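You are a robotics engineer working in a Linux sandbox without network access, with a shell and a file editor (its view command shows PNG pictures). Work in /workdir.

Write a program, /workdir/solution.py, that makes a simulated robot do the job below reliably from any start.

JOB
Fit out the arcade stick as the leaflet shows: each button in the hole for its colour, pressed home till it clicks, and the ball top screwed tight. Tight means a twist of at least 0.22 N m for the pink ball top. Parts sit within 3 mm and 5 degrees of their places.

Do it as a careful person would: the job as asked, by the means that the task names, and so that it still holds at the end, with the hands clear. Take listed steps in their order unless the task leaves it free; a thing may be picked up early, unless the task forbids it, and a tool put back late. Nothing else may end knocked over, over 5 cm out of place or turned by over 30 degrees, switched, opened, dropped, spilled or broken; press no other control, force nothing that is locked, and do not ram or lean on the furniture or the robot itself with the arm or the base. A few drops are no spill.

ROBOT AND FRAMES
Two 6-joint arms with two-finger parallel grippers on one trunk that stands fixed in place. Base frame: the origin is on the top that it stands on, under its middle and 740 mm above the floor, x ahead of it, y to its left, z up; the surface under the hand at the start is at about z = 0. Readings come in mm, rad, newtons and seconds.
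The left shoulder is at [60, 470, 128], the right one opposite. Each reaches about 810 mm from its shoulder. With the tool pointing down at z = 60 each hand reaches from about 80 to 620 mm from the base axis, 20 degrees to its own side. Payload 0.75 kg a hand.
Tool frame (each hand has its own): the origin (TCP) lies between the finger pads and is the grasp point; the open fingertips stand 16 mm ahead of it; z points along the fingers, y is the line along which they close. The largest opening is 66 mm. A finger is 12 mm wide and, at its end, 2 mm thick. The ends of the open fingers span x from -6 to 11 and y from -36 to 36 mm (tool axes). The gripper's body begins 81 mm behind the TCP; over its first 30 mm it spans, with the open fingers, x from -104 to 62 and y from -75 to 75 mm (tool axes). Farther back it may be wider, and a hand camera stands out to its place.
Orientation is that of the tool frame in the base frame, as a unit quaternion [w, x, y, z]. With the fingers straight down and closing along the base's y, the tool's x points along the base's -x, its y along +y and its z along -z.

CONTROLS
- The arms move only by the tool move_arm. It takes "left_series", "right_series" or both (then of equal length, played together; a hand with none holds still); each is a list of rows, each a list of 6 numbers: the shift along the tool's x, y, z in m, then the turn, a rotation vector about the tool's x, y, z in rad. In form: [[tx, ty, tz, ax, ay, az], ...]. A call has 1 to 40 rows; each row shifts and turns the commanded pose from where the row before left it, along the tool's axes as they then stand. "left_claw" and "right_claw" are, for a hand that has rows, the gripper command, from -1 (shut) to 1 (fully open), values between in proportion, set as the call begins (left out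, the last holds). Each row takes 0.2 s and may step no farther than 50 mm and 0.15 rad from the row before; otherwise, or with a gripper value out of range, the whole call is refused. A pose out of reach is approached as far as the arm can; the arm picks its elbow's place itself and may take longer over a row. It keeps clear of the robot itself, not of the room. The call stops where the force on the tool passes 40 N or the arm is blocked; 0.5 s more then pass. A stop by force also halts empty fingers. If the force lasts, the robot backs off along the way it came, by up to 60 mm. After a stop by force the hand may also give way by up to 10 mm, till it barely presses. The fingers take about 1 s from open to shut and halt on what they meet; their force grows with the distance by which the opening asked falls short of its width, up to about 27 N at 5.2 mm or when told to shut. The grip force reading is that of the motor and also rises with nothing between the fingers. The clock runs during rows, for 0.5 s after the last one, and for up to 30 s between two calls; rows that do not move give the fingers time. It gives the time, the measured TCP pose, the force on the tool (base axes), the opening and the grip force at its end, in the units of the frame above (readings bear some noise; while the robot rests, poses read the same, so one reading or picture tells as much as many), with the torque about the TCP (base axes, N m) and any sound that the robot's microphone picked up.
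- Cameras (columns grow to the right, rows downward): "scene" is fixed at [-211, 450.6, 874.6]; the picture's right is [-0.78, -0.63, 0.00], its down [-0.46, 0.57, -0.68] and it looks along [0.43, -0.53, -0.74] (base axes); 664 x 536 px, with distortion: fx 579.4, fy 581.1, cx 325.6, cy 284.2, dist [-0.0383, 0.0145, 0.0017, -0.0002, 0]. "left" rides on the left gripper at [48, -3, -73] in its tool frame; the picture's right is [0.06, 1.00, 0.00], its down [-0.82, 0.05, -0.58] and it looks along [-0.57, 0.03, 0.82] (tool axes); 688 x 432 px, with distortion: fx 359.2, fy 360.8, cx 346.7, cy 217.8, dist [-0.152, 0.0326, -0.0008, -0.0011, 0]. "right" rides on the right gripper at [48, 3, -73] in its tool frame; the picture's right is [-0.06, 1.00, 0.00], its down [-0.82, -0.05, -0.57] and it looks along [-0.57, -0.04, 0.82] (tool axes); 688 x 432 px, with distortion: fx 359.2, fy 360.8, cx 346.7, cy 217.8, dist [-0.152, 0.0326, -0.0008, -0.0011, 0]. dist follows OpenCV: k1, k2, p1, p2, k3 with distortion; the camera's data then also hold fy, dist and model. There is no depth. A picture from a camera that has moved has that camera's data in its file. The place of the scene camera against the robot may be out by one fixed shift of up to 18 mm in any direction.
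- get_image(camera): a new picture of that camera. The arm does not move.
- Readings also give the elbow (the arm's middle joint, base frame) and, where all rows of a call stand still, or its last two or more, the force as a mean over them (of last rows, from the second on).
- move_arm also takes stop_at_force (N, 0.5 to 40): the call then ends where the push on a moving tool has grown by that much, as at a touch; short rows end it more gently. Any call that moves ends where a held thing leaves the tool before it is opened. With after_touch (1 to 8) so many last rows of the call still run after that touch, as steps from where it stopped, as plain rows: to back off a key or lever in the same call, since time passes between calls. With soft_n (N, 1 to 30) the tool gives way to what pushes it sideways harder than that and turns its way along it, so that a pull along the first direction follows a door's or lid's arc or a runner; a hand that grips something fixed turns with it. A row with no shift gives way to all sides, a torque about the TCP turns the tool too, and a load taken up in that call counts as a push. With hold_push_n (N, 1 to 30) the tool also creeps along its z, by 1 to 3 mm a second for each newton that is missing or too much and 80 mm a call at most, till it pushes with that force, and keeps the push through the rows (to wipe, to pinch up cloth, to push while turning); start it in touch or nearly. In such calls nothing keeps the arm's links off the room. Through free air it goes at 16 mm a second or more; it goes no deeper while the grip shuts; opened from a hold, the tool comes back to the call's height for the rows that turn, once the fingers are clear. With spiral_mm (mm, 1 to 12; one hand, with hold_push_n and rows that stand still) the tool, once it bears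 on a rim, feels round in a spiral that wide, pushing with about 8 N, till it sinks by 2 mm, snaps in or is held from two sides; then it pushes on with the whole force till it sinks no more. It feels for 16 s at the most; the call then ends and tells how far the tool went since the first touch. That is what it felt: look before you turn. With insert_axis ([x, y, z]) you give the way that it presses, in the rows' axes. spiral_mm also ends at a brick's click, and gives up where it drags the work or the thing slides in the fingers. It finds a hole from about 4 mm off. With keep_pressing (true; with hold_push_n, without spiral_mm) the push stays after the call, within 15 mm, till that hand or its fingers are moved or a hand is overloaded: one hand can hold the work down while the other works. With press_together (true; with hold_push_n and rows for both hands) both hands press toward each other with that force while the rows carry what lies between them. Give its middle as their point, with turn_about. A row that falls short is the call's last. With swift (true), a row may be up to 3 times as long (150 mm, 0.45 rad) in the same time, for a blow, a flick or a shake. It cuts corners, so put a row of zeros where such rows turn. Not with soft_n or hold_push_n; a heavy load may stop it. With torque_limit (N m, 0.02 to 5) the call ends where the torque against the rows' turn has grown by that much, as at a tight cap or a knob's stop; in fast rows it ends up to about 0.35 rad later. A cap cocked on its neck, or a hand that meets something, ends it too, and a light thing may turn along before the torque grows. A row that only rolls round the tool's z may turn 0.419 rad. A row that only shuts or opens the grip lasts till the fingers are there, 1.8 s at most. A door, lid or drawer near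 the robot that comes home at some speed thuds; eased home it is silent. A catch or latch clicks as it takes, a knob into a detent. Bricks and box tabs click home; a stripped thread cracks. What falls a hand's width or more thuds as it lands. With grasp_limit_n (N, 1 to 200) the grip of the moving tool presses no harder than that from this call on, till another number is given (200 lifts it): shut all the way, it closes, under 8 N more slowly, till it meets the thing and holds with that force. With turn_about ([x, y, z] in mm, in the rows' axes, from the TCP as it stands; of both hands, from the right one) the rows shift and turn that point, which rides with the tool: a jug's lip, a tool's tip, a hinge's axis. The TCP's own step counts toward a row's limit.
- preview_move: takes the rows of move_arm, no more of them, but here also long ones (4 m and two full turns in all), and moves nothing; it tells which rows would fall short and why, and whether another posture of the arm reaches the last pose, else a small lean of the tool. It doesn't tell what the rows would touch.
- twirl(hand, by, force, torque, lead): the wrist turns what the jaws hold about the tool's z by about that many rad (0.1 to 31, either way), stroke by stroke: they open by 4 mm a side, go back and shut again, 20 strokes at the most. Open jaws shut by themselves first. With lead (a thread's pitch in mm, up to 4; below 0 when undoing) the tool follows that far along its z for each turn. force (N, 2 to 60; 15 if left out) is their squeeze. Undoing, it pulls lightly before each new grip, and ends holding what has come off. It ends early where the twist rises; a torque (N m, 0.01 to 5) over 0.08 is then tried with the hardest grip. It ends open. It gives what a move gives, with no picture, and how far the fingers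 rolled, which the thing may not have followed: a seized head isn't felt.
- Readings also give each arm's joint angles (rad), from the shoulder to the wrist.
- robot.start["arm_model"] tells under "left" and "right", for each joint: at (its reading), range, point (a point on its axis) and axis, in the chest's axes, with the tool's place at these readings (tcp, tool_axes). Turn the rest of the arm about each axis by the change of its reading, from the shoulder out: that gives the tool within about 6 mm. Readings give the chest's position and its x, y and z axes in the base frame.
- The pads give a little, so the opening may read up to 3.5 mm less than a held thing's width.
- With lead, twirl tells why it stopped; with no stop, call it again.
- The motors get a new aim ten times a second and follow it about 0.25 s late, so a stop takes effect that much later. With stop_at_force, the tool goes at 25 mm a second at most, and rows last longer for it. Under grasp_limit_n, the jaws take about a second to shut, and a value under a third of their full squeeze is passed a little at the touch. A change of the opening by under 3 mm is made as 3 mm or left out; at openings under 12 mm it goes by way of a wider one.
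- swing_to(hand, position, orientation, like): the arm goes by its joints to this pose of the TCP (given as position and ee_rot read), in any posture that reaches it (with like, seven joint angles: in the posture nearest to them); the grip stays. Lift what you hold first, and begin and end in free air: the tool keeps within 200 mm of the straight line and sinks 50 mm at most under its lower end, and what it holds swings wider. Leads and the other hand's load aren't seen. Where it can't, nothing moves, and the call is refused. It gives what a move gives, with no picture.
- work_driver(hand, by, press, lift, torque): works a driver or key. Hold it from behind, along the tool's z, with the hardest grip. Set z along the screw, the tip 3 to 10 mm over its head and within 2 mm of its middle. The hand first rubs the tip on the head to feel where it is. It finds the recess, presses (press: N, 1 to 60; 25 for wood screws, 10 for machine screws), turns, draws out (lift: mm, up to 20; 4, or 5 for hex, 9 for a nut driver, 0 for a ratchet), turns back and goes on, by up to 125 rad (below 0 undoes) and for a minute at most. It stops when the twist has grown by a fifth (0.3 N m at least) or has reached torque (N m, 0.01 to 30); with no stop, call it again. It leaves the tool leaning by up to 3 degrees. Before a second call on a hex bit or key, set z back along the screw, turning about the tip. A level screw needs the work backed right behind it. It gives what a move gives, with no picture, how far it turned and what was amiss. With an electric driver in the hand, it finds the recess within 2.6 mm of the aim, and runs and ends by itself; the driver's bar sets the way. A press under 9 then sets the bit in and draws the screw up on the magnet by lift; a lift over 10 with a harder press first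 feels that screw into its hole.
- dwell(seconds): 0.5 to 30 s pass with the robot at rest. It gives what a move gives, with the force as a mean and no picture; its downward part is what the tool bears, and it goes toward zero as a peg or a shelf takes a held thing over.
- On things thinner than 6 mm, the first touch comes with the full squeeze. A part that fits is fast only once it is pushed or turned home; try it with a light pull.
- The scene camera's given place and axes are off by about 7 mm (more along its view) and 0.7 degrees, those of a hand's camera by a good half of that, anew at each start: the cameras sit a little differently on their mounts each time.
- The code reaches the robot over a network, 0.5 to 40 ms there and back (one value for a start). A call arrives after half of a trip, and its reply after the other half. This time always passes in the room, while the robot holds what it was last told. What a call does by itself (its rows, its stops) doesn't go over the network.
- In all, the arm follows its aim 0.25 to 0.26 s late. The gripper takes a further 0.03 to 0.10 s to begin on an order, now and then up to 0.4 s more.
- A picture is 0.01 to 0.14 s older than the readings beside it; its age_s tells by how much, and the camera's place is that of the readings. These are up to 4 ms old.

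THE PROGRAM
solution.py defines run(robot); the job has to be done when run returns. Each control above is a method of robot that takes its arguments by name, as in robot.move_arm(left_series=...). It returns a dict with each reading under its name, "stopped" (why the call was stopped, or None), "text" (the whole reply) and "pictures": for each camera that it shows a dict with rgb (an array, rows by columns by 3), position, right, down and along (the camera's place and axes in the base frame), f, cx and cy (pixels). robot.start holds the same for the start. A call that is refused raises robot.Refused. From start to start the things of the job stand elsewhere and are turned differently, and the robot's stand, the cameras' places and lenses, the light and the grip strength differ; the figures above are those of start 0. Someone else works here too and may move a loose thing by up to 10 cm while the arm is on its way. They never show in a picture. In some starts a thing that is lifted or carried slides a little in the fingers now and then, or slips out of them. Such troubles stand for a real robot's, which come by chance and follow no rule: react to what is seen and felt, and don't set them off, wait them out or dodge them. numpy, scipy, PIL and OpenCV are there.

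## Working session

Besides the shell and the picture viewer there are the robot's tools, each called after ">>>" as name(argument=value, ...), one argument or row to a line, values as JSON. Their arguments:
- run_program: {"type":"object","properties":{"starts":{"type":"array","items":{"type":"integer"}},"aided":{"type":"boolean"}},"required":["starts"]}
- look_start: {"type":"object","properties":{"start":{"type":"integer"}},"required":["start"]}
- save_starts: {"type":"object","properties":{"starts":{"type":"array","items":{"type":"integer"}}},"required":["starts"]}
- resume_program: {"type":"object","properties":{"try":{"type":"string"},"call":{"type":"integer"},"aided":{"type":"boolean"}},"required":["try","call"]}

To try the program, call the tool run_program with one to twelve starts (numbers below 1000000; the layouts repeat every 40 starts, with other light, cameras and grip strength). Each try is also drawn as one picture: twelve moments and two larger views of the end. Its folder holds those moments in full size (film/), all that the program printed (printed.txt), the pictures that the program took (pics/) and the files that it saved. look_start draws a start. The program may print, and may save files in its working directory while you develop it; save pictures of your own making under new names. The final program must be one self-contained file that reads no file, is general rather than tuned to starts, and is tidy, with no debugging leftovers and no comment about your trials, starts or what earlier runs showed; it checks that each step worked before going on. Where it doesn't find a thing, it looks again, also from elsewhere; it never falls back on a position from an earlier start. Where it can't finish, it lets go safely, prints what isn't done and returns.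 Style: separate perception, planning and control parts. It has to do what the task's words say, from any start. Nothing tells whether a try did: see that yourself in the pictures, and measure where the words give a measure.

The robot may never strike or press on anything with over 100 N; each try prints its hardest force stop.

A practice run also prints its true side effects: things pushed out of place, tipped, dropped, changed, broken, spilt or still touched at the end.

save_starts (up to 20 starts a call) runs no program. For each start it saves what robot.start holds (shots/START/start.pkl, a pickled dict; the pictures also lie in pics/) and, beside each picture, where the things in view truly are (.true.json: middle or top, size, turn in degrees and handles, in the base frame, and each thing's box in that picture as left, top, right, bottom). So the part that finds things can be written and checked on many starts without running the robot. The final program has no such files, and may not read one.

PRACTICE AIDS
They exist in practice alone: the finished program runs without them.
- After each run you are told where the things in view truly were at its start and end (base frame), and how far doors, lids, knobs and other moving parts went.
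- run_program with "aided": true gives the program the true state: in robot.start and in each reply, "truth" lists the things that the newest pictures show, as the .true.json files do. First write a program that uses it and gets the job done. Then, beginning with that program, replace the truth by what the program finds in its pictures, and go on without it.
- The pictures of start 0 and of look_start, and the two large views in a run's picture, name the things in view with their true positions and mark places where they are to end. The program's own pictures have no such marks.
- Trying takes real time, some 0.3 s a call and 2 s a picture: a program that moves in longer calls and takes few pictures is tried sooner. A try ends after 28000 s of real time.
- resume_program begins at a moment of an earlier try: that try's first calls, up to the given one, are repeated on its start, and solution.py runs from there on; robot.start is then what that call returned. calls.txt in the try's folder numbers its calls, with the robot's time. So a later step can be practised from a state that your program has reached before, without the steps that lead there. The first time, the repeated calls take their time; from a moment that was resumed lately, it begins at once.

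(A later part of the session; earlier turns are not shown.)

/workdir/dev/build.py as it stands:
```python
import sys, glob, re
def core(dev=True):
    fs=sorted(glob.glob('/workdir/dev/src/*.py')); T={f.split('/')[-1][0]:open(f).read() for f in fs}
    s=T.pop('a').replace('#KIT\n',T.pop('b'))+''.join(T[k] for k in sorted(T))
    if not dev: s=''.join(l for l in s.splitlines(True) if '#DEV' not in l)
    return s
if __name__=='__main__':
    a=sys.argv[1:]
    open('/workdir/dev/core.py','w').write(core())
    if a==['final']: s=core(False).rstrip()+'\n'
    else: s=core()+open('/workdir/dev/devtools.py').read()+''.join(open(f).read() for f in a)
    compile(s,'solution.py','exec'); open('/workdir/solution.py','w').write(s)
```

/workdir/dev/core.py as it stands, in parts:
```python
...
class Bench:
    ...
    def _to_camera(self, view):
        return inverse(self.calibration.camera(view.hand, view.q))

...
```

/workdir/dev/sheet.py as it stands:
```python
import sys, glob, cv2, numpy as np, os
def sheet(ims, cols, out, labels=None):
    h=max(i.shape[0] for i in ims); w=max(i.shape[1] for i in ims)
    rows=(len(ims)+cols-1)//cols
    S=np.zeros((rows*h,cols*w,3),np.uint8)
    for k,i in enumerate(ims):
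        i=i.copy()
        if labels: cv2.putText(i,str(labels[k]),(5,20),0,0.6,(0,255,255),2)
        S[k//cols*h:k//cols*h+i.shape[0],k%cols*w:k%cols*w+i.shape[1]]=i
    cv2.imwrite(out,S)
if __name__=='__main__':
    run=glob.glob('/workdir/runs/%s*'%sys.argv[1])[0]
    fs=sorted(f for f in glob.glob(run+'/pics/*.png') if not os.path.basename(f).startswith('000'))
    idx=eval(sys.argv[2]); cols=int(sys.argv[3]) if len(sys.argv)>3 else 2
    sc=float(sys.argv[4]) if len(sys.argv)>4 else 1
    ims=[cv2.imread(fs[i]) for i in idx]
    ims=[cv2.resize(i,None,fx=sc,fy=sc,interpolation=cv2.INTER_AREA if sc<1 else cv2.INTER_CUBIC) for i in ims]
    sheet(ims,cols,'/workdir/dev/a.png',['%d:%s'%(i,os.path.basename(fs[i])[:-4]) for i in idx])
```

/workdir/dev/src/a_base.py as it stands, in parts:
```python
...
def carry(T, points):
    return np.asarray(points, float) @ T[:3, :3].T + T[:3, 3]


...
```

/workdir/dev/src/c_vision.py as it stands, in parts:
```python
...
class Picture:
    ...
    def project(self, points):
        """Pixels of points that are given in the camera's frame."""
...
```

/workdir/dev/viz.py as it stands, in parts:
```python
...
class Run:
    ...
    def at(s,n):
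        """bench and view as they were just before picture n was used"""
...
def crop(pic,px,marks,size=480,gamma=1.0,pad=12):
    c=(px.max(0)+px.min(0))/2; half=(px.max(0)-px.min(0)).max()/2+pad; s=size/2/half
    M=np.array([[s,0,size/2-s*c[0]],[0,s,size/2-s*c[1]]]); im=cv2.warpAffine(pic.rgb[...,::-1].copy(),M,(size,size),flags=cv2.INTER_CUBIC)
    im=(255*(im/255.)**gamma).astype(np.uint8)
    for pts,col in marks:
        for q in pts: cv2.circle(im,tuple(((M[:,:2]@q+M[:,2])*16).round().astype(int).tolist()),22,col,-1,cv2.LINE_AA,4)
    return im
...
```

```bash
cd /workdir && cat dev/src/h_arm.py
```

```text
# =====================================================================================
# Control
# =====================================================================================

COMPLIANCE = np.array([1.0, 1.0, 1.0, 4.0, 4.0, 4.0])  # of the joints, against one another


class Trouble(Exception):
    """A step did not work as planned."""


class Stopped(Trouble):
    """An arm met something."""


class CaseMoved(Trouble):
    """The case was found somewhere else."""


class Missing(Trouble):
    """A part is nowhere to be found."""


class Friction:
    """A Kalman filter for the lead that each joint's command needs: a bias, plus or minus a dead band.

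    The robot does not tell its commanded pose, so the error in the tally that is kept of it is learned too.
    """

    TALLY, BIAS, SAG, BAND = slice(0, 6), slice(6, 12), slice(12, 14), slice(14, 20)
    SPREAD = np.r_[np.zeros(6), 0.002, 0.006, 0.005, 0.002, 0.004, 0.002, 0.004, 0.004, [0.3] * 6]

    def __init__(self, chain):
        self.chain = chain
        self.x = np.r_[np.zeros(14), 0.8, 0.95, 0.9, 0.6, 0.6, 0.7]
        self.covariance = np.diag(self.SPREAD ** 2)

    def _model(self, q, direction):
        """The usual bias of each joint, and how the lead follows from x."""
        reach = norm((self.chain.wrist(self.chain.forward(q)) - self.chain.shoulder)[:2])
        H = np.zeros((6, len(self.x)))
        H[:, self.BIAS] = np.eye(6)
        H[1:3, self.SAG] = np.eye(2) * (reach - 450) / 200
        H[:, self.BAND] = np.diag(direction * np.array([3.5, 0.046 * reach, 7.2, 3.0, 6.0, 4.5]) / 1000)
        return np.array([0, -0.026 * reach - 2, -2.7, 0, 0, 0]) / 1000, H

    @staticmethod
    def _at(place):
        """Takes a shift and a turn about the base's origin to a shift and a turn about a place."""
        return np.block([[np.eye(3), np.cross(np.eye(3), place).T], [np.zeros((3, 3)), np.eye(3)]])

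    def lead(self, q, direction):
        usual, H = self._model(q, direction)
        return usual + H @ self.x

    def doubt_tally(self, place, shift, turn):
        back = np.linalg.inv(self._at(place))
        self.covariance[self.TALLY, :] = self.covariance[:, self.TALLY] = 0
        self.covariance[self.TALLY, self.TALLY] = back @ np.diag([shift] * 3 + [turn] * 3) ** 2 @ back.T

    def learn(self, q, direction, lead, travel):
        """Take in the lead with which the joints that have a direction came to rest in free air.

        Returns the correction to the commanded pose, as a pose in the base frame.
        """
        self.covariance[self.BIAS, self.BIAS] += np.eye(6) * (0.0004 + 0.0015 * min(travel, 1.0)) ** 2
        surprise, H, used = lead - self.lead(q, direction), self._model(q, direction)[1], direction != 0
        H[:, self.TALLY] = -np.linalg.solve(self.chain.jacobian(q), self._at(self.chain.forward(q)[:3, 3]))
        H, surprise, noise = H[used], surprise[used], 0.0028 ** 2 * np.eye(used.sum())
        oddness = surprise @ np.linalg.solve(H @ self.covariance @ H.T + noise, surprise) / 40
        if oddness > 1.5: note("SURPRISE", surprise, oddness) #DEV
        noise *= max(1.0, oddness)
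        gain = self.covariance @ H.T @ np.linalg.inv(H @ self.covariance @ H.T + noise)
        self.x += gain @ surprise
        self.covariance -= gain @ H @ self.covariance
        self.x[self.BAND] = np.clip(self.x[self.BAND], 0.2, 2.0)
        correction, self.x[self.TALLY] = small_pose(self.x[self.TALLY]), 0
        return correction


class Arm:
    """Moves one arm to true poses, making up for the dead band that friction gives each joint."""

    def __init__(self, robot, hand, calibration):
        self.robot, self.hand, self.calibration = robot, hand, calibration
        self.chain = calibration.chains[hand]
        self.friction = Friction(self.chain)
        self.reply, self.clicks = robot.start, 0
        self.q, self.mount_errors = self._joints(), []
        self._given_mount(Picture(robot.start["pictures"][hand]))
        self.lose_track()

    # ---- readings

    @property
    def _read_pose(self):
        w, x, y, z = self.reply[self.hand + "_ee_rot"]
        return pose(Rotation.from_quat([x, y, z, w]).as_matrix(), self.reply[self.hand + "_position"])

    def _joints(self):
        return self.chain.solve(self._read_pose, np.array(self.reply[self.hand + "_joint angles"])[self.chain.used])

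    def _given_mount(self, picture):
        """Where the pictures' data put the camera on the tool. With it they tell the tool's pose with less noise."""
        self.mount_errors.append(six(inverse(self._read_pose @ MOUNT[self.hand]) @ picture.read_pose))
        return MOUNT[self.hand] @ small_pose(np.median(self.mount_errors[-15:], axis=0))

    def _arrive(self, q):
        self.calibration.moved(self.hand, 250 * norm(q - self.q))
        self.q = q

    def take(self, reply):
        self.reply = reply
        self.clicks += len(re.findall(r"snap|click", " ".join(re.findall(r"heard:.*", reply["text"]))))
        self._arrive(self._joints())
        return reply

    def lose_track(self):
        """After a call in which the robot moved the command by itself."""
        self.command = self.chain.forward(self.q)
        self.friction.doubt_tally(self.command[:3, 3], 6.0, 0.015)

    @property
    def tool(self):
        return self.calibration.tool(self.hand, self.q)

    @property
    def gap(self):
        return self.reply[self.hand + "_finger_gap"]

    @property
    def force(self):
        return np.array(self.reply[self.hand + "_contact_force"])

    @property
    def twist(self):
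        """The torque with which the hand turns something clockwise from above."""
        return self.reply[self.hand + "_ft_torque"][2]

    def view(self):
        reply = self.robot.get_image(camera=self.hand)
        picture = Picture(reply["pictures"][self.hand], self.calibration.tint[self.hand])
        self._arrive(self.chain.solve(picture.read_pose @ inverse(self._given_mount(picture)), self.q))
        return View(self.hand, self.q, self.gap, picture)

    # ---- motion

    def _path(self, start, target, step):
        """Motor angles along a straight line to the target pose, easing off towards its end."""
        here = self.calibration.tool(self.hand, start)
        end = self.calibration.motors_for(self.hand, target, self.chain.posture(target))
        turn = max(norm(rotvec(here[:3, :3].T @ target[:3, :3])), np.abs(end - start).max() / 1.5)
        length = max(norm(target[:3, 3] - here[:3, 3]), turn * 320, 0.1)
        left = [0.0]
        while left[-1] < length:
            left.append(left[-1] + min(step, 1.5 + 0.8 * left[-1]))
        path = []
        for share in 1 - np.array(left[-2::-1]) / left[-1]:
            q = start + share * (end - start)
            place = here[:3, 3] + share * (target[:3, 3] - here[:3, 3])
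            axes = self.calibration.tool(self.hand, q)[:3, :3]
            path.append(self.calibration.motors_for(self.hand, pose(axes, place), q))
        return path

    def _commands(self, path):
        """Joint commands that drag the joints along the path, the way each joint goes last, and from where."""
        commands, direction, last, turned_at = [], np.zeros(6), self.q.copy(), self.q.copy()
        resting = self.chain.solve(self.command, self.q) - self.q
        resting = np.clip(resting, self.friction.lead(self.q, -0.7), self.friction.lead(self.q, 0.7))
        for q in path:
            moving = (np.abs(q - last) > 0.0015) | ((q - last) * direction > 0)
            turned_at = np.where(moving & (np.sign(q - last) != direction), last, turned_at)
            direction = np.where(moving, np.sign(q - last), direction)
            last = np.where(moving, q, last)
            commands.append(last + np.where(direction == 0, resting, self.friction.lead(q, direction)))
        return commands, direction, turned_at

    def _rows(self, goal):
        """Rows that take the command to a goal. They are rounded as the robot rounds them."""
        rows = []
        while True:
            step = six(inverse(self.command) @ goal)
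            parts = max(1, np.ceil(norm(step[:3]) / 48), np.ceil(norm(step[3:]) / 0.145))
            row = np.round(step / parts / [1000, 1000, 1000, 1, 1, 1], 4)
            self.command = self.command @ small_pose(row * [1000, 1000, 1000, 1, 1, 1])
            rows.append(row.tolist())
            if parts == 1:
                return rows

    def _send(self, rows, opening):
        claw = {}
        if opening is not None:
            claw[self.hand + "_claw"] = float(np.clip(2 * opening / FULL_OPENING - 1, -1, 1))
        for first in range(0, len(rows), 40):
            reply = self.take(self.robot.move_arm(**{self.hand + "_series": rows[first:first + 40]}, **claw))
            if reply["stopped"]:
                self.lose_track()
                raise Stopped("the %s arm was stopped: %s" % (self.hand, reply["stopped"]))
            if "out of reach" in reply["text"]:
                self.lose_track()
                raise Trouble("the %s arm cannot get there" % self.hand)

    def _play(self, commands, opening=None):
        allowed = np.clip(commands, *(self.chain.limits + [0.1, -0.1]).T)
        self._send([row for q in allowed for row in self._rows(self.chain.forward(q))], opening)

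    def move(self, *targets, step=35.0, opening=None, free=True):
        """Straight moves from pose to pose, through free air or else into a touch."""
        path = [self.q]
        for target in targets:
            path += self._path(path[-1], target, step)
        commands, direction, turned_at = self._commands(path[1:])
        self._play(commands, opening)
        if norm(self.tool[:3, 3] - targets[-1][:3, 3]) > 30:
            self.lose_track()
            raise Trouble("the %s arm did not arrive" % self.hand)
        if free:
            self._learn(direction * ((self.q - turned_at) * direction > 0.002), commands[-1], norm(self.q - path[0]))

    def _learn(self, direction, command, travel):
        self.command = self.friction.learn(self.q, direction, command - self.q, travel) @ self.command

    def approach(self, target):
        """Back off and come down slowly, each joint always from the same side: so the error repeats and is learned."""
        goal = self.calibration.motors_for(self.hand, target, self.q)
        descent = goal - self.calibration.motors_for(self.hand, shifted(target, 8 * UP), goal)
        sideways = self.chain.jacobian(goal)[:3]
        usual = np.array([1, 1, 1, -np.sign(sideways[:, 0] @ sideways[:, 3]), 1, 1])
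        way = np.where(np.abs(descent) > 0.002, np.sign(descent), usual)
        run_up, lead = way * np.maximum(np.abs(descent), 0.012), self.friction.lead(goal, way)
        self._play([goal - run_up + self.friction.lead(goal, -way)] * 2
                   + list(np.linspace(goal - run_up, goal, 6)[1:] + lead))
        self._learn(way, goal + lead, 0.2)

    def twist_down(self, centre, drops, twists, search):
        """Sink by these steps while twisting about an upright line, so that friction cannot jam a fit.

        Each step comes with a radius in which the waist and the wrist feel about.
        """
        start, path = self.tool, [self.q]
        for drop, twist in zip(np.cumsum([*drops, 0, 0]), twists):
            T = pose(rot(twist * UP), centre - drop * UP) @ shifted(start, -centre)
            path.append(self.calibration.motors_for(self.hand, T, path[-1]))
        path, levers = np.array(path[1:]), np.linalg.norm(self.chain.jacobian(self.q)[:3], axis=0)
        for joint, pace in ((0, 0.9), (4, 1.25)):
            path[:-2, joint] += search * np.sin(pace * np.arange(len(drops))) / levers[joint]
        self._play(self._commands(path)[0])

    def relax(self, target):
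        """Aim at a pose close by from the middle of each dead band, so that no joint creeps away from it."""
        goal = self.calibration.motors_for(self.hand, target, self.q)
        self._play([goal + self.friction.lead(goal, np.zeros(6))])

    @property
    def roll(self):
        return self.q[5] * self.chain.sense

    def roll_to(self, roll, pace=0.41, **limits):
        """Turn the wrist alone, clockwise from above as roll grows. Returns why it was stopped, or None."""
        count = int(abs(roll - self.roll) / pace) + 1
        step = round((roll - self.roll) / count, 4)
        self.command = self.command @ pose(rot(count * step * UP))
        reply = self.take(self.robot.move_arm(**{self.hand + "_series": [[0, 0, 0, 0, 0, step]] * count}, **limits))
        if reply["stopped"]:
            self.lose_track()
        return reply["stopped"]

    def shove(self, target, beyond):
        """Aim lower than a pose at which the tool bears on something, so that it presses there."""
        goal = self.calibration.motors_for(self.hand, target, self.q)
        down = (self.calibration.motors_for(self.hand, shifted(target, -UP), goal) - goal)
        lever = -self.chain.jacobian(goal)[2]
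        give = lever * COMPLIANCE / (lever ** 2 @ COMPLIANCE)
        end = goal + beyond * give + self.friction.lead(goal, np.sign(down) * (np.abs(down) > 3e-4))
        self._play(np.linspace(self.chain.solve(self.command, self.q), end, 5)[1:])

    def grip(self, opening):
        self._send([[0] * 6], opening)
```

```bash
cd /workdir && cat dev/src/i_job.py
```

```text
# =====================================================================================
# The job
# =====================================================================================

HOVER = 2.5  # a part is lined up this far above its seat
TIGHT = 0.22  # N m
WRIST_FRICTION = 0.05  # N m of a twist reading may be lost in the wrist


class Job:
    """The steps of the job, each with its checks."""

    def __init__(self, robot):
        chest = np.array(robot.start["chest position"])
        self.robot = robot
        self.bench = Bench({hand: Chain(robot.start["arm_model"][hand], np.round(chest)) for hand in HANDS})
        self.planner = Planner(self.bench)
        self.arms = {hand: Arm(robot, hand, self.bench.calibration) for hand in HANDS}
        self.blocked = []  # tool axes at which the part that is wanted could not be seen or gripped
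        self.missed = []  # places at which it seemed to stand, but did not show from close by
        self.last_seen = TABLE_MIDDLE  # where the search for a missing part begins

    # ---- getting about

    def park(self, arm):
        place = np.array([280, 430 * np.sign(arm.chain.shoulder[1]), 230])
        if norm(arm.tool[:3, 3] - place) > 30:
            self._go(arm, pose(pointing_down(0), place), None)

    def _go(self, arm, target, opening):
        here, held = arm.tool, self.bench.held[arm.hand]
        height = self.planner.cruising_height() + max(18.0, held.foot[2] if held else 0.0)
        ways = [self.planner.within_reach(arm.hand, shifted(T, (height - T[2, 3]) * UP))
                for T in (here, target) if T[2, 3] < height - 5]
        if norm((here[:3, 3] - target[:3, 3])[:2]) < 20 and here[2, 3] < target[2, 3] + 10:
            ways = []
        arm.move(*ways, target, opening=opening)

    def travel(self, arm, target, opening=None):
        """Go to a pose over the things in the way, once the other arm is clear."""
        for other in self.arms.values():
            if other is not arm and norm((other.tool[:3, 3] - target[:3, 3])[:2]) < 330:
                self.park(other)
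        self._go(arm, target, opening)

    # ---- looking

    def get_bearings(self):
        """Find the case, learn each arm's errors from several views of it, and look over the parts."""
        calibration = self.bench.calibration
        for arm in self.arms.values():
            calibration.meet_camera(arm.hand, Picture(self.robot.start["pictures"][arm.hand]), FULL_OPENING)
        for arm in sorted(self.arms.values(), key=lambda arm: abs(arm.tool[1, 3])):
            self.look_for_case(arm)
            for turn, height, lean in ((0.9, 170, -0.15), (-0.9, 150, 0.0)):
                view = self.look_from_above(arm, self.bench.case[:3, 3], turn, height, lean)
                calibration.see_fingers(arm.hand, view.picture, view.gap)
                if not self.bench.see_case(view):
                    self.look_for_case(arm)
                note("cal", calibration.last) #DEV
            for x in (330, 190):
                self.survey(arm, overview([x, 0.75 * arm.chain.shoulder[1]]))

    def look_from_above(self, arm, point, turn=0.0, height=220.0, lean=0.0):
        yaw = arm.chain.outward(point) + turn
        T = pose(pointing_down(yaw, lean), [*(point - 0.2 * height * bearing(yaw))[:2], height])
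        opening = None if self.bench.held[arm.hand] else FULL_OPENING
        self.travel(arm, self.planner.within_reach(arm.hand, T, 0.93), opening)
        return arm.view()

    def look_for_case(self, arm):
        last = self.bench.case[:3, 3]
        for shift, turn in (((0, 0), 0.0), ((0, -120), 0.4), ((0, 120), -0.4), ((-100, 0), 0.0), ((100, 0), 0.8)):
            if self.bench.find_case(self.look_from_above(arm, last + [*shift, 0], turn)):
                note("case", self.bench.calibration.x[:3], self.bench.calibration.score, self.bench.calibration.last) #DEV
                return
        raise Trouble("the case is not to be seen")

    def survey(self, arm, viewpoint):
        self.travel(arm, viewpoint, FULL_OPENING)
        self.bench.see_parts(arm.view())
        note("survey", arm.hand, viewpoint[:3, 3], self.bench.seen) #DEV

    def find(self, kind):
        """The loose parts of a kind. Unless one is known at a place where it was not missed, the table is searched."""
        views = self.planner.viewpoints(self.last_seen)
        while not self.bench.parts_of(kind, self.missed) and views:
            hand, viewpoint = views.pop(0)
            self.survey(self.arms[hand], viewpoint)
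        parts = self.bench.parts_of(kind, self.missed) or self.bench.parts_of(kind)
        if not parts:
            raise Missing("no %s is to be seen" % kind.name)
        return parts

    def look_at_case(self, arm, view=None):
        view = view or arm.view()
        if not self.bench.see_case(view):
            self.look_for_case(arm)
            raise CaseMoved("the case is not where it was")
        return view

    def look_at_work(self, arm, slide=2.0):
        """Measure the held part and the case in one picture. Returns the part's pose in the case's frame."""
        view = arm.view()
        if not self.bench.see_held(view, slide):
            raise Trouble("the part does not show in the fingers")
        self.look_at_case(arm, view)
        return inverse(self.bench.case) @ arm.tool @ self.bench.held[arm.hand].pose

    # ---- picking up and setting down

    def hover_over(self, arm, part, lean):
        """Bring the open fingers over a part and measure it from there. Returns it and the tool's axes."""
        shape, opening = part.kind.shape, opening_for(part.kind.shape)
        for _ in range(3):
            self.last_seen = part.foot
            axes = self.planner.picking_axes(arm.hand, part, lean, self.blocked)
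            if axes is None:
                self.missed.append(part.foot)
                raise Trouble("there is no way to grip the %s" % part.kind.name)
            self.travel(arm, shifted(grasp_pose(shape, part.foot, axes), (shape.height / 2 + 16) * UP), opening)
            view = self.look_at_case(arm) if self.bench.on_panel(part.foot) else arm.view()
            self.bench.forget(part.foot)
            seen = [p for p in self.bench.see_parts(view, radius=130) if p.kind is part.kind]
            if not seen:
                self.blocked.append(axes)
                self.missed.append(part.foot)
                break
            part = min(seen, key=lambda p: norm(p.foot - self.last_seen))
            note("hover", part, "moved", part.foot - self.last_seen) #DEV
            if norm((part.foot - self.last_seen)[:2]) < 8:
                return part, axes
        raise Trouble("the %s is not where it was" % part.kind.name)

    def pick(self, arm, part, lean):
        part, axes = self.hover_over(arm, part, lean)
        shape = part.kind.shape
        grasp = grasp_pose(shape, part.foot, axes)
        touches = carry(grasp, FINGERTIP)[2] < part.foot[2] and abs(part.foot[2] - PEG_HEIGHT) > 6
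        if touches:
            arm.approach(shifted(grasp, 7 * UP))
        arm.move(grasp, step=10, free=not touches)
        note("down", carry(inverse(grasp), arm.tool[:3, 3])) #DEV
        if not touches and 1.5 < norm(arm.tool[:3, 3] - grasp[:3, 3]) < 6:
            arm.approach(grasp)
            note("again", carry(inverse(grasp), arm.tool[:3, 3])) #DEV
        if arm.tool[2, 3] - grasp[2, 3] > (5 if touches else 3) or norm(arm.tool[:3, 3] - grasp[:3, 3]) > 6:
            self.blocked.append(axes)
            raise Trouble("the fingers did not get down beside the %s" % part.kind.name)
        arm.grip(0)
        self.bench.forget(part.foot)
        note("gripped", arm.gap) #DEV
        if not -5.5 < arm.gap - 2 * shape.radius < 1:
            arm.grip(opening_for(shape))
            raise Trouble("the fingers missed the %s" % part.kind.name)
        self.blocked, self.missed = [], []
        self.bench.held[arm.hand] = Part(part.kind, inverse(arm.tool) @ part.pose)
        self.bench.held[arm.hand].pose[1, 3] = 0

    def draw_off(self, arm, shape, by):
        """Open the fingers a little wider than a part and draw them up off it."""
        arm.grip(2 * shape.radius + by)
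        self.bench.held[arm.hand] = None
        arm.move(self.planner.within_reach(arm.hand, shifted(arm.tool, (shape.height / 2 + 10) * UP)), step=12)

    def carry_to(self, arm, seat):
        """Bring the held part high over a point of the case. Returns the tool's axes for working there."""
        held = self.bench.held[arm.hand]
        for attempts_left in (2, 1, 0):
            foot = carry(self.bench.case, seat)
            axes = self.planner.placing_axes(arm.hand, held, foot)
            if axes is None:
                raise Trouble("the place for the %s is out of reach" % held.kind.name)
            height = max(self.planner.cruising_height(), foot[2] + 15)
            self.travel(arm, self.planner.within_reach(arm.hand, placing_pose(held, [*foot[:2], height], axes)))
            try:
                self.look_at_work(arm)
                note("carried", "in hand", held.foot, np.degrees(held.pose[:2, 2]), "q %.2f" % held.quality, "gap", arm.gap) #DEV
                return axes
            except CaseMoved:
                if not attempts_left:
                    raise

    def set_down(self, arm, spot):
        held, seat = self.bench.held[arm.hand], carry(inverse(self.bench.case), spot)
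        axes = self.carry_to(arm, seat)
        target = placing_pose(held, carry(self.bench.case, seat), axes)
        target = shifted(target, max(0.0, PANEL_HEIGHT - carry(target, FINGER_NEAR_TIP)[2]) * UP)
        arm.move(shifted(target, 7 * UP), step=12)
        arm.move(shifted(target, -1.5 * UP), step=4, free=False)
        note("set down", carry(inverse(self.bench.case) @ arm.tool, held.foot) - seat) #DEV
        self.last_seen = np.array([*carry(arm.tool, held.foot)[:2], PANEL_HEIGHT])
        self.bench.loose.append(Part(held.kind, pose(None, self.last_seen), 1.0))
        self.draw_off(arm, held.kind.shape, 14)

    # ---- fitting

    def line_up(self, arm, seat, axes, tolerance=0.9):
        """Bring the held part upright to just over a point of the case."""
        held = self.bench.held[arm.hand]
        for attempt in range(6):
            target = placing_pose(held, carry(self.bench.case, seat + HOVER * UP), axes)
            if self.height_over(arm, seat) > HOVER + 7:
                arm.move(shifted(target, 8 * UP), step=12)
                arm.approach(shifted(target, 3 * UP))
            arm.approach(target)
            if norm((arm.tool[:3, 3] - target[:3, 3])[:2]) > tolerance + 0.1 * attempt:
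                note("  missed by", arm.tool[:3, 3] - target[:3, 3]) #DEV
                arm.approach(target)
            T = self.look_at_work(arm, 0.7)
            error, tilt = T[:3, 3] - seat - HOVER * UP, angle_between(T[:3, 2], UP)
            note("line up", error, "tilt %.1f" % np.degrees(tilt), "in hand", held.foot, np.degrees(held.pose[:2, 2]), "q %.2f" % held.quality, self.bench.calibration.last) #DEV
            if norm(error[:2]) < tolerance + 0.1 * (attempt + 1) and abs(error[2]) < HOVER and tilt < 0.035:
                return
        if norm(error[:2]) > tolerance + 1.5 or tilt > 0.07:
            raise Trouble("the %s does not line up" % held.kind.name)

    def height_over(self, arm, seat):
        """How far the foot of the held part is above a point of the case."""
        return carry(arm.tool, self.bench.held[arm.hand].foot)[2] - PANEL_HEIGHT - seat[2]

    def lower(self, arm, seat, depth):
        """Lower the held part to a depth under a point of the case, with its gripped end right over that point."""
        held = self.bench.held[arm.hand]
        aside = carry(self.bench.case, seat) - carry(arm.tool @ held.pose, held.kind.shape.grip[0] * UP)
        arm.move(shifted(arm.tool, [*aside[:2], -self.height_over(arm, seat) - depth]), step=4, free=False)

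    def sink(self, arm, seat, depth):
        """Twist the held part down to a depth under a point of the case. Returns where it got, from that point."""
        held = self.bench.held[arm.hand]
        arm.twist_down(carry(arm.tool, held.foot), *sinking(held.kind, max(0.0, self.height_over(arm, seat)), depth))
        T = self.look_at_work(arm, 0.2)
        note("sunk", T[:3, 3] - seat, "tilt %.1f" % np.degrees(angle_between(T[:3, 2], UP)), "in hand", held.foot, np.degrees(held.pose[:2, 2]), "q %.2f" % held.quality, self.bench.calibration.last, arm.force) #DEV
        return T[:3, 3] - seat

    def enter(self, arm, start, seat, axes):
        """Line the held part up over a point and sink it past its seat. If it catches, aim against the miss."""
        aside = np.zeros(3)
        for _ in range(4):
            self.line_up(arm, start + aside, axes)
            miss = self.sink(arm, seat, 5.0)
            if -3 < miss[2] < -1.2 and norm(miss[:2]) < 1.2:
                miss = self.sink(arm, seat, 4.0)
            if miss[2] < -3:
                return
            self.lower(arm, start, -5)
            aside[:2] = np.clip(0.5 * (aside - miss)[:2], -1.2, 1.2)
        raise Trouble("the %s does not go in" % self.bench.held[arm.hand].kind.name)

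    def put_button(self, arm, hole):
        kind, seat = self.bench.held[arm.hand].kind, HOLE_PLACES[hole]
        self.enter(arm, seat, seat, self.carry_to(arm, seat))
        self.lower(arm, seat, 9.0)
        self.bench.put(kind, hole)
        self.draw_off(arm, kind.shape, 8)

    def put_on_shaft(self, arm):
        kind, top = self.bench.held[arm.hand].kind, entry_of(None)
        axes = self.carry_to(arm, top)
        if kind is SHAFT_SLEEVE:
            self.enter(arm, top, SHAFT + BARE_SHAFT.rim * UP, axes)
            self.lower(arm, SHAFT, 0.0)
        elif kind is DUST_WASHER:
            self.line_up(arm, top, axes, 2.0)
            self.enter(arm, SHAFT + SLEEVE.height * UP, SHAFT + SLEEVE.height * UP, axes)
            self.lower(arm, SHAFT, -5.0)
        else:
            self.enter(arm, top, top, axes)
        self.bench.put(kind, None)
        self.draw_off(arm, kind.shape, 12)

    # ---- fastening

    def hand_over(self, shape, seat, shunned):
        """An arm whose open hand stands over a point of the case. If there is none, one is brought there."""
        foot = carry(self.bench.case, seat)
        for arm in self.arms.values():
            if not shunned and arm.gap > 2 * shape.radius and norm((carry(arm.tool, FINGERTIP) - foot)[:2]) < 25:
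                return arm
        hand = self.planner.nearest_hand(foot)
        lean = min(self.planner.lean_needed(hand, shape, foot), LEANS[-1])
        axes = self.planner.tool_axes(hand, shape, foot, lean, opening_for(shape), None, shunned)
        if axes is None:
            raise Trouble("the place is out of reach")
        over = shifted(grasp_pose(shape, foot, axes), 45 * UP)
        self.travel(self.arms[hand], self.planner.within_reach(hand, over), opening_for(shape))
        return self.arms[hand]

    def height_in_seat(self, arm, kind, hole):
        """How far above its seat a part is that a hand stands over. None if it does not show there."""
        seat = seat_of(kind, hole)
        T = self.bench.see_fitted(self.look_at_case(arm), kind, seat)
        note("fitted", kind.name, self.bench.last, None if T is None else (T[:3, 3] - seat, round(np.degrees(angle_between(T[:3, 2], UP)), 1))) #DEV
        return None if T is None else T[2, 3] - seat[2]

    def inspect(self, kind, hole):
        """Look at a part that was put in its place. Returns the arm over it and its height above its seat."""
        shunned = []
        for _ in range(3):
            arm = self.hand_over(kind.shape, seat_of(kind, hole), shunned)
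            height = self.height_in_seat(arm, kind, hole)
            if height is not None:
                return arm, height
            shunned.append(arm.tool[:3, :3])
        truth(self, kind.name.split()[-2]) #DEV
        self.bench.take_back(kind, hole)
        self.last_seen = arm.tool[:3, 3]
        raise Trouble("the %s is not in its place" % kind.name)

    def press(self, kind, hole):
        """Press a button that sits in its hole with the shut fingertips till it clicks."""
        arm, height = self.inspect(kind, hole)
        top = carry(self.bench.case, seat_of(kind, hole) + kind.shape.height * UP)
        axes = arm.tool[:3, :3]
        home, clicks = pose(axes, top - axes @ FINGERTIP), arm.clicks
        arm.grip(0)
        arm.move(shifted(home, (height + 4) * UP), step=5, free=False)
        note("over button", arm.tool[:3, 3] - home[:3, 3]) #DEV
        for beyond in (12, 12, 17, 22) if height > 4 else (12, 17, 22):
            arm.shove(shifted(home, np.clip(arm.tool[2, 3] - home[2, 3] - 6, 0, 20) * UP), beyond)
            note("press", beyond, arm.tool[:3, 3] - home[:3, 3], arm.force, arm.clicks - clicks) #DEV
            if arm.clicks > clicks or arm.force[2] > 30:
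                break
        arm.move(shifted(home, (height + 16) * UP), step=10)
        if arm.clicks == clicks:
            arm.grip(opening_for(kind.shape))
            if self.inspect(kind, hole)[1] > 1:
                raise Trouble("the %s does not click" % kind.name)

    def centre_on_ball(self, arm, height):
        """Bring the open fingers round the ball top, whose foot is at a height over its seat."""
        foot = carry(self.bench.case, seat_of(BALL_TOP, None) + height * UP)
        target = self.planner.turning_pose(arm.hand, foot, arm.tool[:3, :3])
        if arm.tool[2, 3] - target[2, 3] > 10:
            arm.move(shifted(target, 5 * UP), step=8, free=False)
        for _ in range(3):
            if norm(arm.tool[:3, 3] - target[:3, 3]) < 2:
                break
            arm.approach(target)
        arm.relax(target)
        note("centred", arm.tool[:3, 3] - target[:3, 3], "lean %.1f" % np.degrees(angle_between(target[:3, 2], -UP))) #DEV

    def tighten(self, arm):
        """Turn the gripped ball top on in small steps. Returns the greatest twist that it has surely taken."""
        start, twists = arm.tool[:3, 3], [0.0]
        for _ in range(14):
            arm.roll_to(arm.roll + 0.04)
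            twists.append(arm.twist - WRIST_FRICTION)
            if min(twists[-2:]) > 1.3 * TIGHT or norm(arm.tool[:3, 3] - start) > 3:
                break
        note("tighten", np.array(twists) + WRIST_FRICTION, arm.tool[:3, 3] - start, arm.gap, arm.reply[arm.hand + "_grasp_force"]) #DEV
        return np.minimum(twists[1:], twists[:-1]).max()

    def screw_tight(self):
        """Run the ball top down its thread stroke by stroke, and tighten it."""
        arm, height = self.inspect(BALL_TOP, None)
        first, last = self.planner.roll_range(shifted(arm.tool, (PANEL_HEIGHT + 47 - arm.tool[2, 3]) * UP), arm.roll)
        resists, twist = False, 0.0
        for _ in range(20):
            arm.roll_to(first)
            height = self.height_in_seat(arm, BALL_TOP, None) or height
            self.centre_on_ball(arm, height)
            arm.grip(0)
            if arm.gap < 2 * BALL.radius - 4:
                self.draw_off(arm, BALL, 24)
                raise Trouble("the fingers missed the ball top")
            if resists:
                twist = self.tighten(arm)
                resists = twist > 0.1
            else:
                resists = arm.roll_to(last, 0.41 if height > 2 else 0.15, torque_limit=0.12)
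                note("stroke to %.2f" % arm.roll, arm.gap, arm.twist) #DEV
            if twist > TIGHT:
                break
            arm.grip(2 * BALL.radius + 12)
            self.centre_on_ball(arm, height)
        self.draw_off(arm, BALL, 16)
        if twist <= TIGHT:
            raise Trouble("the ball top does not come tight")
        if height > 2.5:
            raise Trouble("the ball top binds before it is down")

    def fasten(self, kind, hole):
        if hole is not None:
            self.press(kind, hole)
        elif kind is BALL_TOP:
            self.screw_tight()
        elif self.inspect(kind, None)[1] > 3:
            raise Trouble("the %s has not gone down" % kind.name)

    # ---- the job

    def advance(self, kind, hole):
        """Take a part of a kind to its place, or else to where the other hand can."""
        route = self.planner.route(self.find(kind), hole)
        if route is None:
            raise Trouble("the %s is out of reach" % kind.name)
        note("ROUTE", kind.name, hole, route.hand, np.degrees(route.lean), route.spot) #DEV
        arm = self.arms[route.hand]
        try:
            self.pick(arm, route.part, route.lean)
        except Stopped:
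            self.bench.forget(self.last_seen)
            self.look_for_case(arm)
            raise
        if route.spot is not None:
            self.set_down(arm, route.spot)
        elif hole is not None:
            self.put_button(arm, hole)
        else:
            self.put_on_shaft(arm)

    def empty_hands(self, hole):
        """After trouble: note what has slipped out, and set down what is still held."""
        for arm in self.arms.values():
            held = self.bench.held[arm.hand]
            if held and arm.gap < held.kind.shape.radius:
                self.bench.held[arm.hand], self.last_seen = None, arm.tool[:3, 3]
                if norm((carry(arm.tool, held.foot) - carry(self.bench.case, entry_of(hole)))[:2]) < 20:
                    self.bench.put(held.kind, hole)
                note("SLIPPED at", arm.tool[:3, 3]) #DEV
                truth(self, held.kind.name.split()[-2]) #DEV
            elif held:
                self.set_down(arm, self.planner.nearest_spot(arm.hand, held))

    def fit(self, kind, hole):
        """One step of the leaflet."""
        self.empty_hands(hole)
        for _ in range(3):
            if self.bench.holds(kind, hole):
                return self.fasten(kind, hole)
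            self.advance(kind, hole)
        raise Trouble("the %s does not get to its place" % kind.name)

    def withdraw(self):
        """Set down what is still held and take the hands clear."""
        self.empty_hands(None)
        for arm in sorted(self.arms.values(), key=lambda arm: abs(arm.tool[1, 3])):
            arm.grip(max(arm.gap, 20.0))
            self.park(arm)

    def persist(self, tries, step, *arguments):
        """Do a step, and again after trouble. Returns None, or the trouble that stayed in its way."""
        trouble = None
        for _ in range(tries):
            try:
                step(*arguments)
                return None
            except Missing as missing:
                return missing
            except (Trouble, ValueError, self.robot.Refused) as new_trouble:
                trouble = new_trouble
                print("Trouble:", trouble)
                if isinstance(trouble, ValueError): traceback.print_exc(file=sys.stdout) #DEV
        return trouble


def run(robot):
    job = Job(robot)
    job = start_job(robot) #DEV
    steps = list(LEAFLET)
    trouble = job.persist(3, job.get_bearings)
    while steps and not trouble:
        trouble = job.persist(12, job.fit, *steps[0])
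        if not trouble:
            steps.pop(0)
    if trouble:
        print("Not done, as %s: %s." % (trouble, ", ".join(kind.name for kind, _ in steps)))
    if job.persist(3, job.withdraw):
        print("Not done: the hands could not be taken clear.")
    elif not trouble:
        print("Done: all buttons have clicked home and the ball top is tight.")
```

```bash
cd /workdir && mv dev/src dev/src_wip && cp -r dev/src_033 dev/src && python3 dev/build.py final && python3 dev/lint.py; cp solution.py dev/final_033.py; rm -r dev/src && mv dev/src_wip dev/src; cat dev/devtools.py dev/e10.py dev/e15.py dev/viz.py
```

```text
1960 lines; long: []
unused ['run']
unknown set()
import pickle, time, sys, traceback
np.set_printoptions(precision=2, suppress=True, linewidth=200)
LOG=dict(calls=[],views=[]); JOB=[None]
class Rec:
    """logs calls"""
    def __init__(s,robot): s.r=robot; s.start=robot.start; s.Refused=robot.Refused; s.last=robot.start
    def __getattr__(s,name):
        def f(**k):
            r=getattr(s.r,name)(**k); LOG['calls'].append((name,k,{a:b for a,b in r.items() if a!='pictures'}))
            if 'clock' in r: s.last=r
            if name=='move_arm' and (r['stopped'] or 'heard' in r['text'] or 'out of reach' in r['text']): note('   <<',extra(r))
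            return r
        return f
def extra(r):
    return ' | '.join(l for l in r['text'].split('\n') if not l.startswith(('left_','right_','chest','clock','left joints','right joints')))
def note(*a):
    print('[%d %.0fs]'%(len(LOG['calls']),JOB[0].robot.last['clock'] if JOB[0] else 0),*a)
_view=Arm.view
def view(self):
    v=_view(self); b=JOB[0].bench; cal=b.calibration; h=b.held[self.hand]
    LOG['views'].append(dict(call=len(LOG['calls']),hand=self.hand,q=v.q,gap=v.gap,f=v.picture.focal,c=v.picture.centre,dist=v.picture.dist,x=cal.x.copy(),tint=cal.tint[self.hand],P=cal.covariance.copy(),
        seated={k:n.name for k,n in b.seated.items()},stack=[k.name for k in b.stack],loose=[(p.kind.name,p.pose.copy()) for p in b.loose],held=h and (h.kind.name,h.pose.copy())))
    return v
Arm.view=view
def truth(J,name='',cam='scene'):
    r=J.robot.get_image(camera=cam)
    for t in r.get('truth',[]):
        if name in t['name']: print('   truth',t['name'],t['centre'],'in case',carry(inverse(J.bench.case),t['centre']),t['foot_top_z'],'tilt',t['tilt'],'yaw',t['yaw'])
def start_job(robot):
    JOB[0]=Job(Rec(robot)); LOG['model']=robot.start['arm_model']; return JOB[0]
def save_log(): pickle.dump(LOG,open('log.pkl','wb'))
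_run=run
def run(robot):
    try:
        _run(robot); truth(JOB[0])
    except Exception: traceback.print_exc(file=sys.stdout)
    finally: save_log(); print(' '*2100+'.')
def run(robot):
    J=start_job(robot); rng=np.random.default_rng(int(robot.start['right_position'][0]*10)); LOG['truth']={}; LOG['close']={}
    try:
        J.get_bearings()
        order=[BALL_TOP,SHAFT_SLEEVE,WHITE,ORANGE,WHITE,RED,YELLOW,GREEN,BLUE,GREEN,BLUE]
        for i,kind in enumerate(order):
            try:
                p=J.bench.parts_of(kind)[0]; hand=J.planner.nearest_hand(p.foot); arm=J.arms[hand]
                J.pick(arm,p,0.0)
                goal=J.bench.case[:3,3]+np.r_[rng.normal(0,50,2),0]; s=rng.uniform(0.0,1.1)
                at=p.foot+s*(goal-p.foot); at[2]=J.planner.cruising_height()+25
                J.travel(arm,J.planner.within_reach(hand,pose(pointing_down(arm.chain.outward(at)+rng.uniform(-.5,.5),0.75),at),0.93))
                arm.grip(60); J.bench.held[hand]=None
            except (Trouble,ValueError,IndexError) as e: note('trouble',e)
        T_={}
        for hand,T in J.planner.viewpoints(TABLE_MIDDLE):
            if abs(T[1,3])<450 and T[0,3]<350:
                J.travel(J.arms[hand],T,66); J.arms[hand].view(); tr=LOG['truth'][len(LOG['calls'])]=LOG['calls'][-1][2].get('truth')
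                for t in tr: T_[t['name'],tuple(t['centre'])]=t
        J.bench.loose=[]
        for t in T_.values():
            c=np.array(t['centre'])
            if not (t.get('tilt',0)>10 and any(w in t['name'] for w in('button','sleeve','ball'))) or not 100<c[0]<440: continue
            hand=J.planner.nearest_hand(c); arm=J.arms[hand]; note('FALLEN',t['name'],c,t['tilt'])
            for turn,lean in ((0,0),(1.3,0),(-1.3,0),(rng.uniform(-1,1),0.5),(rng.uniform(-1,1),-0.4)):
                axes=pointing_down(arm.chain.outward(c)+turn,lean); T=pose(axes,c-axes@[3,0,10]+(40 if c[2]>40 or J.bench.beside_case(c)>50 else 70)*UP)
                if not J.planner.reaches(hand,T) or J.planner._room(carry(T,hand_points(50)))<5: continue
                try:
                    J.travel(arm,T,50); arm.view(); LOG['close'][len(LOG['calls'])]=t
                except Trouble as e: note('trouble',e)
    except Exception: traceback.print_exc(file=sys.stdout)
    finally: save_log(); print(' '*2100+'.')
import sys,pickle,glob; sys.path.insert(0,'/workdir/dev')
from core import *
from sheet import sheet
np.set_printoptions(precision=2,suppress=True,linewidth=190)
K={k.name:k for k in KINDS}
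class Run:
    def __init__(s,run):
        s.dir=glob.glob('/workdir/runs/%s*'%run)[0]; s.L=pickle.load(open(s.dir+'/log.pkl','rb')); s.calls=s.L['calls']; s.tints={}
        s.chains={h:Chain(s.L['model'][h],np.array([0,0,128.])) for h in HANDS}; s.views={v['call']:v for v in s.L['views']}
        files=[f for f in sorted(glob.glob(s.dir+'/pics/*.png'),key=lambda f:int(f.split('/')[-1].split('_')[0])) if '/000_' not in f]
        shots=[n for n,c in enumerate(s.calls,1) if c[0]=='get_image']; s.file=dict(zip(shots[::-1],files[::-1]))
    def rgb(s,n): return cv2.imread(s.file[n])[...,::-1].copy()
    def at(s,n):
        """bench and view as they were just before picture n was used"""
        v=s.views[n]; b=Bench(s.chains); b.calibration.x=v['x'].copy(); b.calibration.covariance=v['P'].copy()
        b.seated={k:K[m] for k,m in v['seated'].items()}; b.stack=[K[m] for m in v['stack']]; b.loose=[Part(K[m],T.copy()) for m,T in v['loose']]
        if v['held']: b.held[v['hand']]=Part(K[v['held'][0]],v['held'][1].copy())
        data=dict(f=v['f'][0],fy=v['f'][1],cx=v['c'][0],cy=v['c'][1],dist=v['dist'],right=[1,0,0],down=[0,1,0],along=[0,0,1],position=[0,0,0])
        if 'tint' not in v:
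            if v['hand'] not in s.tints: s.tints[v['hand']]=finger_tint(Picture(dict(data,rgb=cv2.imread('/workdir/shots/%s/pics/000_%s.png'%(s.dir.split('start')[1],v['hand']))[...,::-1].copy())),66,inverse(b.calibration.mount(v['hand'])))
            v['tint']=s.tints[v['hand']]
        pic=Picture(dict(data,rgb=s.rgb(n)),v['tint'])
        return b,View(v['hand'],v['q'],v['gap'],pic)
    def show(s,ns,cols=3,crop=(0,688,0,432,0.7)):
        sheet([cv2.resize(s.rgb(n)[crop[2]:crop[3],crop[0]:crop[1],::-1],None,fx=crop[4],fy=crop[4],interpolation=cv2.INTER_CUBIC if crop[4]>=1 else cv2.INTER_AREA) for n in ns],cols,'/workdir/dev/a.png',[str(n) for n in ns])
def crop(pic,px,marks,size=480,gamma=1.0,pad=12):
    c=(px.max(0)+px.min(0))/2; half=(px.max(0)-px.min(0)).max()/2+pad; s=size/2/half
    M=np.array([[s,0,size/2-s*c[0]],[0,s,size/2-s*c[1]]]); im=cv2.warpAffine(pic.rgb[...,::-1].copy(),M,(size,size),flags=cv2.INTER_CUBIC)
    im=(255*(im/255.)**gamma).astype(np.uint8)
    for pts,col in marks:
        for q in pts: cv2.circle(im,tuple(((M[:,:2]@q+M[:,2])*16).round().astype(int).tolist()),22,col,-1,cv2.LINE_AA,4)
    return im
def overlay(pic,shape,T,hidden=None,reach=2,**k):
    px=pic.project(carry(T,contour(shape,inverse(T)[:3,3])[0])); m=[(px,(0,255,255))]
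    if hidden is not None: m.append((part_edges(pic,shape,hidden,T,reach).pixels,(255,0,255)))
    return crop(pic,px,m,**k)
if __name__=='__main__':
    a=sys.argv; Run(a[1]).show(list(eval(a[2])),int(a[3]) if len(a)>3 else 3,*([eval(a[4])] if len(a)>4 else []))
```

```bash
cd /workdir && cat > dev/fb.py <<'E'
from viz import *
ims=[];lab=[]
for name in sys.argv[1:]:
    R=Run(name)
    seen=set()
    for n,t in R.L['close'].items():
        b,v=R.at(n); c=np.array(t['centre']); tc=b._to_camera(v)
        key=(t['name'],tuple(c))
        if key not in seen: print(name,n,t['name'],c,t['tilt'],t.get('yaw'),[k for k in t if k not in('name','centre','tilt','yaw')] if not seen else '')
        k=sum(1 for s in lab if s[1]==key)
        seen.add(key)
        if k>=2: continue
        px=v.picture.project(facing_circles(carry(tc,c[None]),24,12))[0]
        ims.append(crop(v.picture,px,[],size=170)); lab.append(('%d %d'%(n,t['tilt']),key))
sheet(ims,10,'/workdir/dev/a.png',[l[0] for l in lab])
E
cd dev && python3 fb.py 035_start2 035_start5 035_start9 035_start12
```

```text
035_start2 121 shaft sleeve [283. 113.   6.] 90 65.0 ['size', 'foot_top_z']Traceback (most recent call last):
  File "/workdir/dev/fb.py", line 13, in <module>
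    px=v.picture.project(facing_circles(carry(tc,c[None]),24,12))[0]
                         ^^^^^^^^^^^^^^
NameError: name 'facing_circles' is not defined
```

View /workdir/dev/a.png

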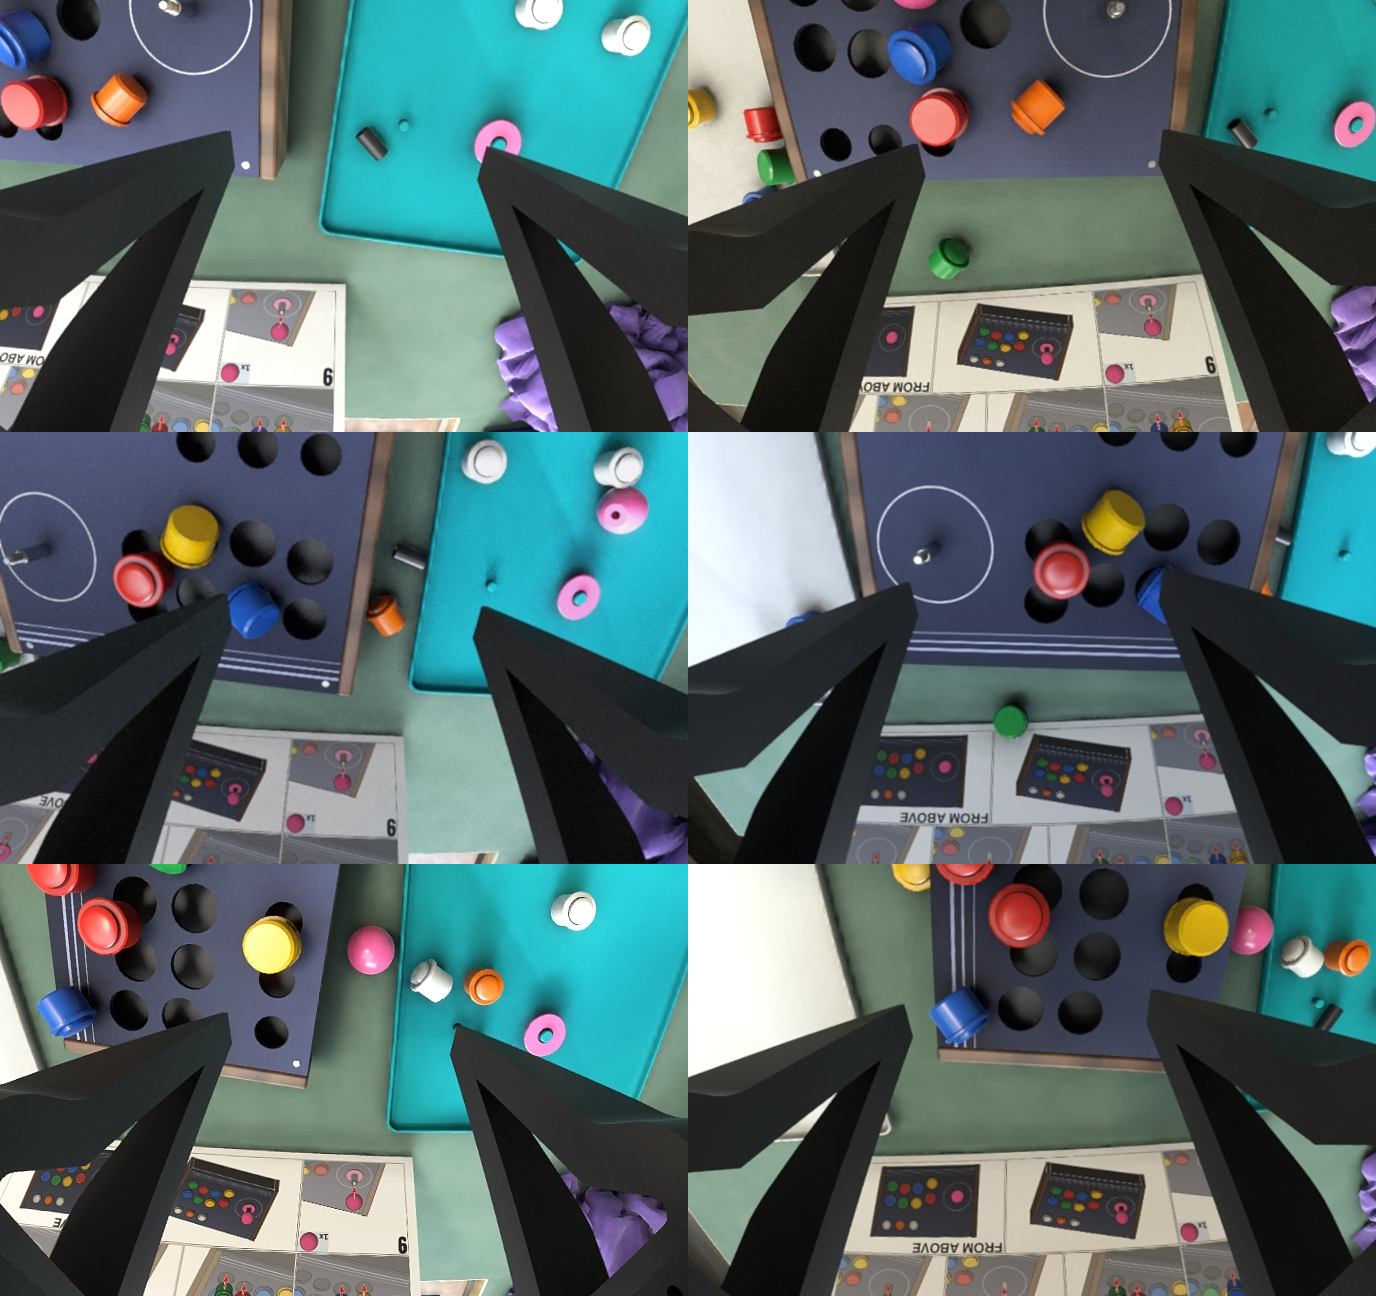

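```bash
cd /workdir/dev && cat > core_only.py <<'E'
import build
open('/workdir/dev/core.py','w').write(build.core())
E
python3 core_only.py && python3 fb.py 035_start2 035_start5 035_start9 035_start12
```

```text
035_start2 121 shaft sleeve [283. 113.   6.] 90 65.0 ['size', 'foot_top_z']
035_start2 131 red arcade button [ 281. -228.   16.] 84 111.0 
035_start2 142 yellow arcade button [ 276. -350.   20.] 84 25.0 
035_start2 152 green arcade button [ 360. -386.   18.] 180 66.0 
035_start2 162 blue arcade button [ 292. -288.   20.] 84 -75.0 
035_start2 172 blue arcade button [279. -73.  69.] 90 -1.0 
035_start2 182 small orange button [ 337. -131.   62.] 33 -101.0 
035_start2 193 small white button [227.  47.  67.] 84 -132.0 
035_start2 203 pink ball top [309. 288.  21.] 73 -81.0 
035_start5 101 shaft sleeve [324.  44.  60.] 90 -23.0 ['size', 'foot_top_z']
035_start5 110 yellow arcade button [ 265. -248.   20.] 160 107.0 
035_start5 120 blue arcade button [ 391. -313.   20.] 84 78.0 
035_start5 130 red arcade button [ 318. -250.   20.] 84 -141.0 
035_start5 140 small white button [321.  -7.  68.] 180 167.0 
035_start9 118 shaft sleeve [296.  54.  13.] 180 126.0 ['size', 'foot_top_z']
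035_start9 129 red arcade button [262. -72.  62.] 131 -56.0 
035_start9 139 yellow arcade button [ 293. -101.   70.] 84 -62.0 
035_start9 149 green arcade button [ 391. -320.   20.] 84 -83.0 
035_start9 157 blue arcade button [ 355. -150.   68.] 180 -28.0 
035_start9 167 green arcade button [ 283. -271.   16.] 84 6.0 
035_start9 178 small white button [280.  39.  13.] 84 -179.0 
035_start9 188 pink ball top [345. 270.  22.] 38 115.0 
035_start12 114 shaft sleeve [ 169. -199.    6.] 90 162.0 ['size', 'foot_top_z']
035_start12 124 red arcade button [ 375. -329.   20.] 84 -84.0 
035_start12 134 blue arcade button [ 252. -104.   63.] 120 47.0 
035_start12 145 small orange button [332.  76.  15.] 141 -154.0 
035_start12 156 pink ball top [240. -13.  70.] 125 -91.0 
```

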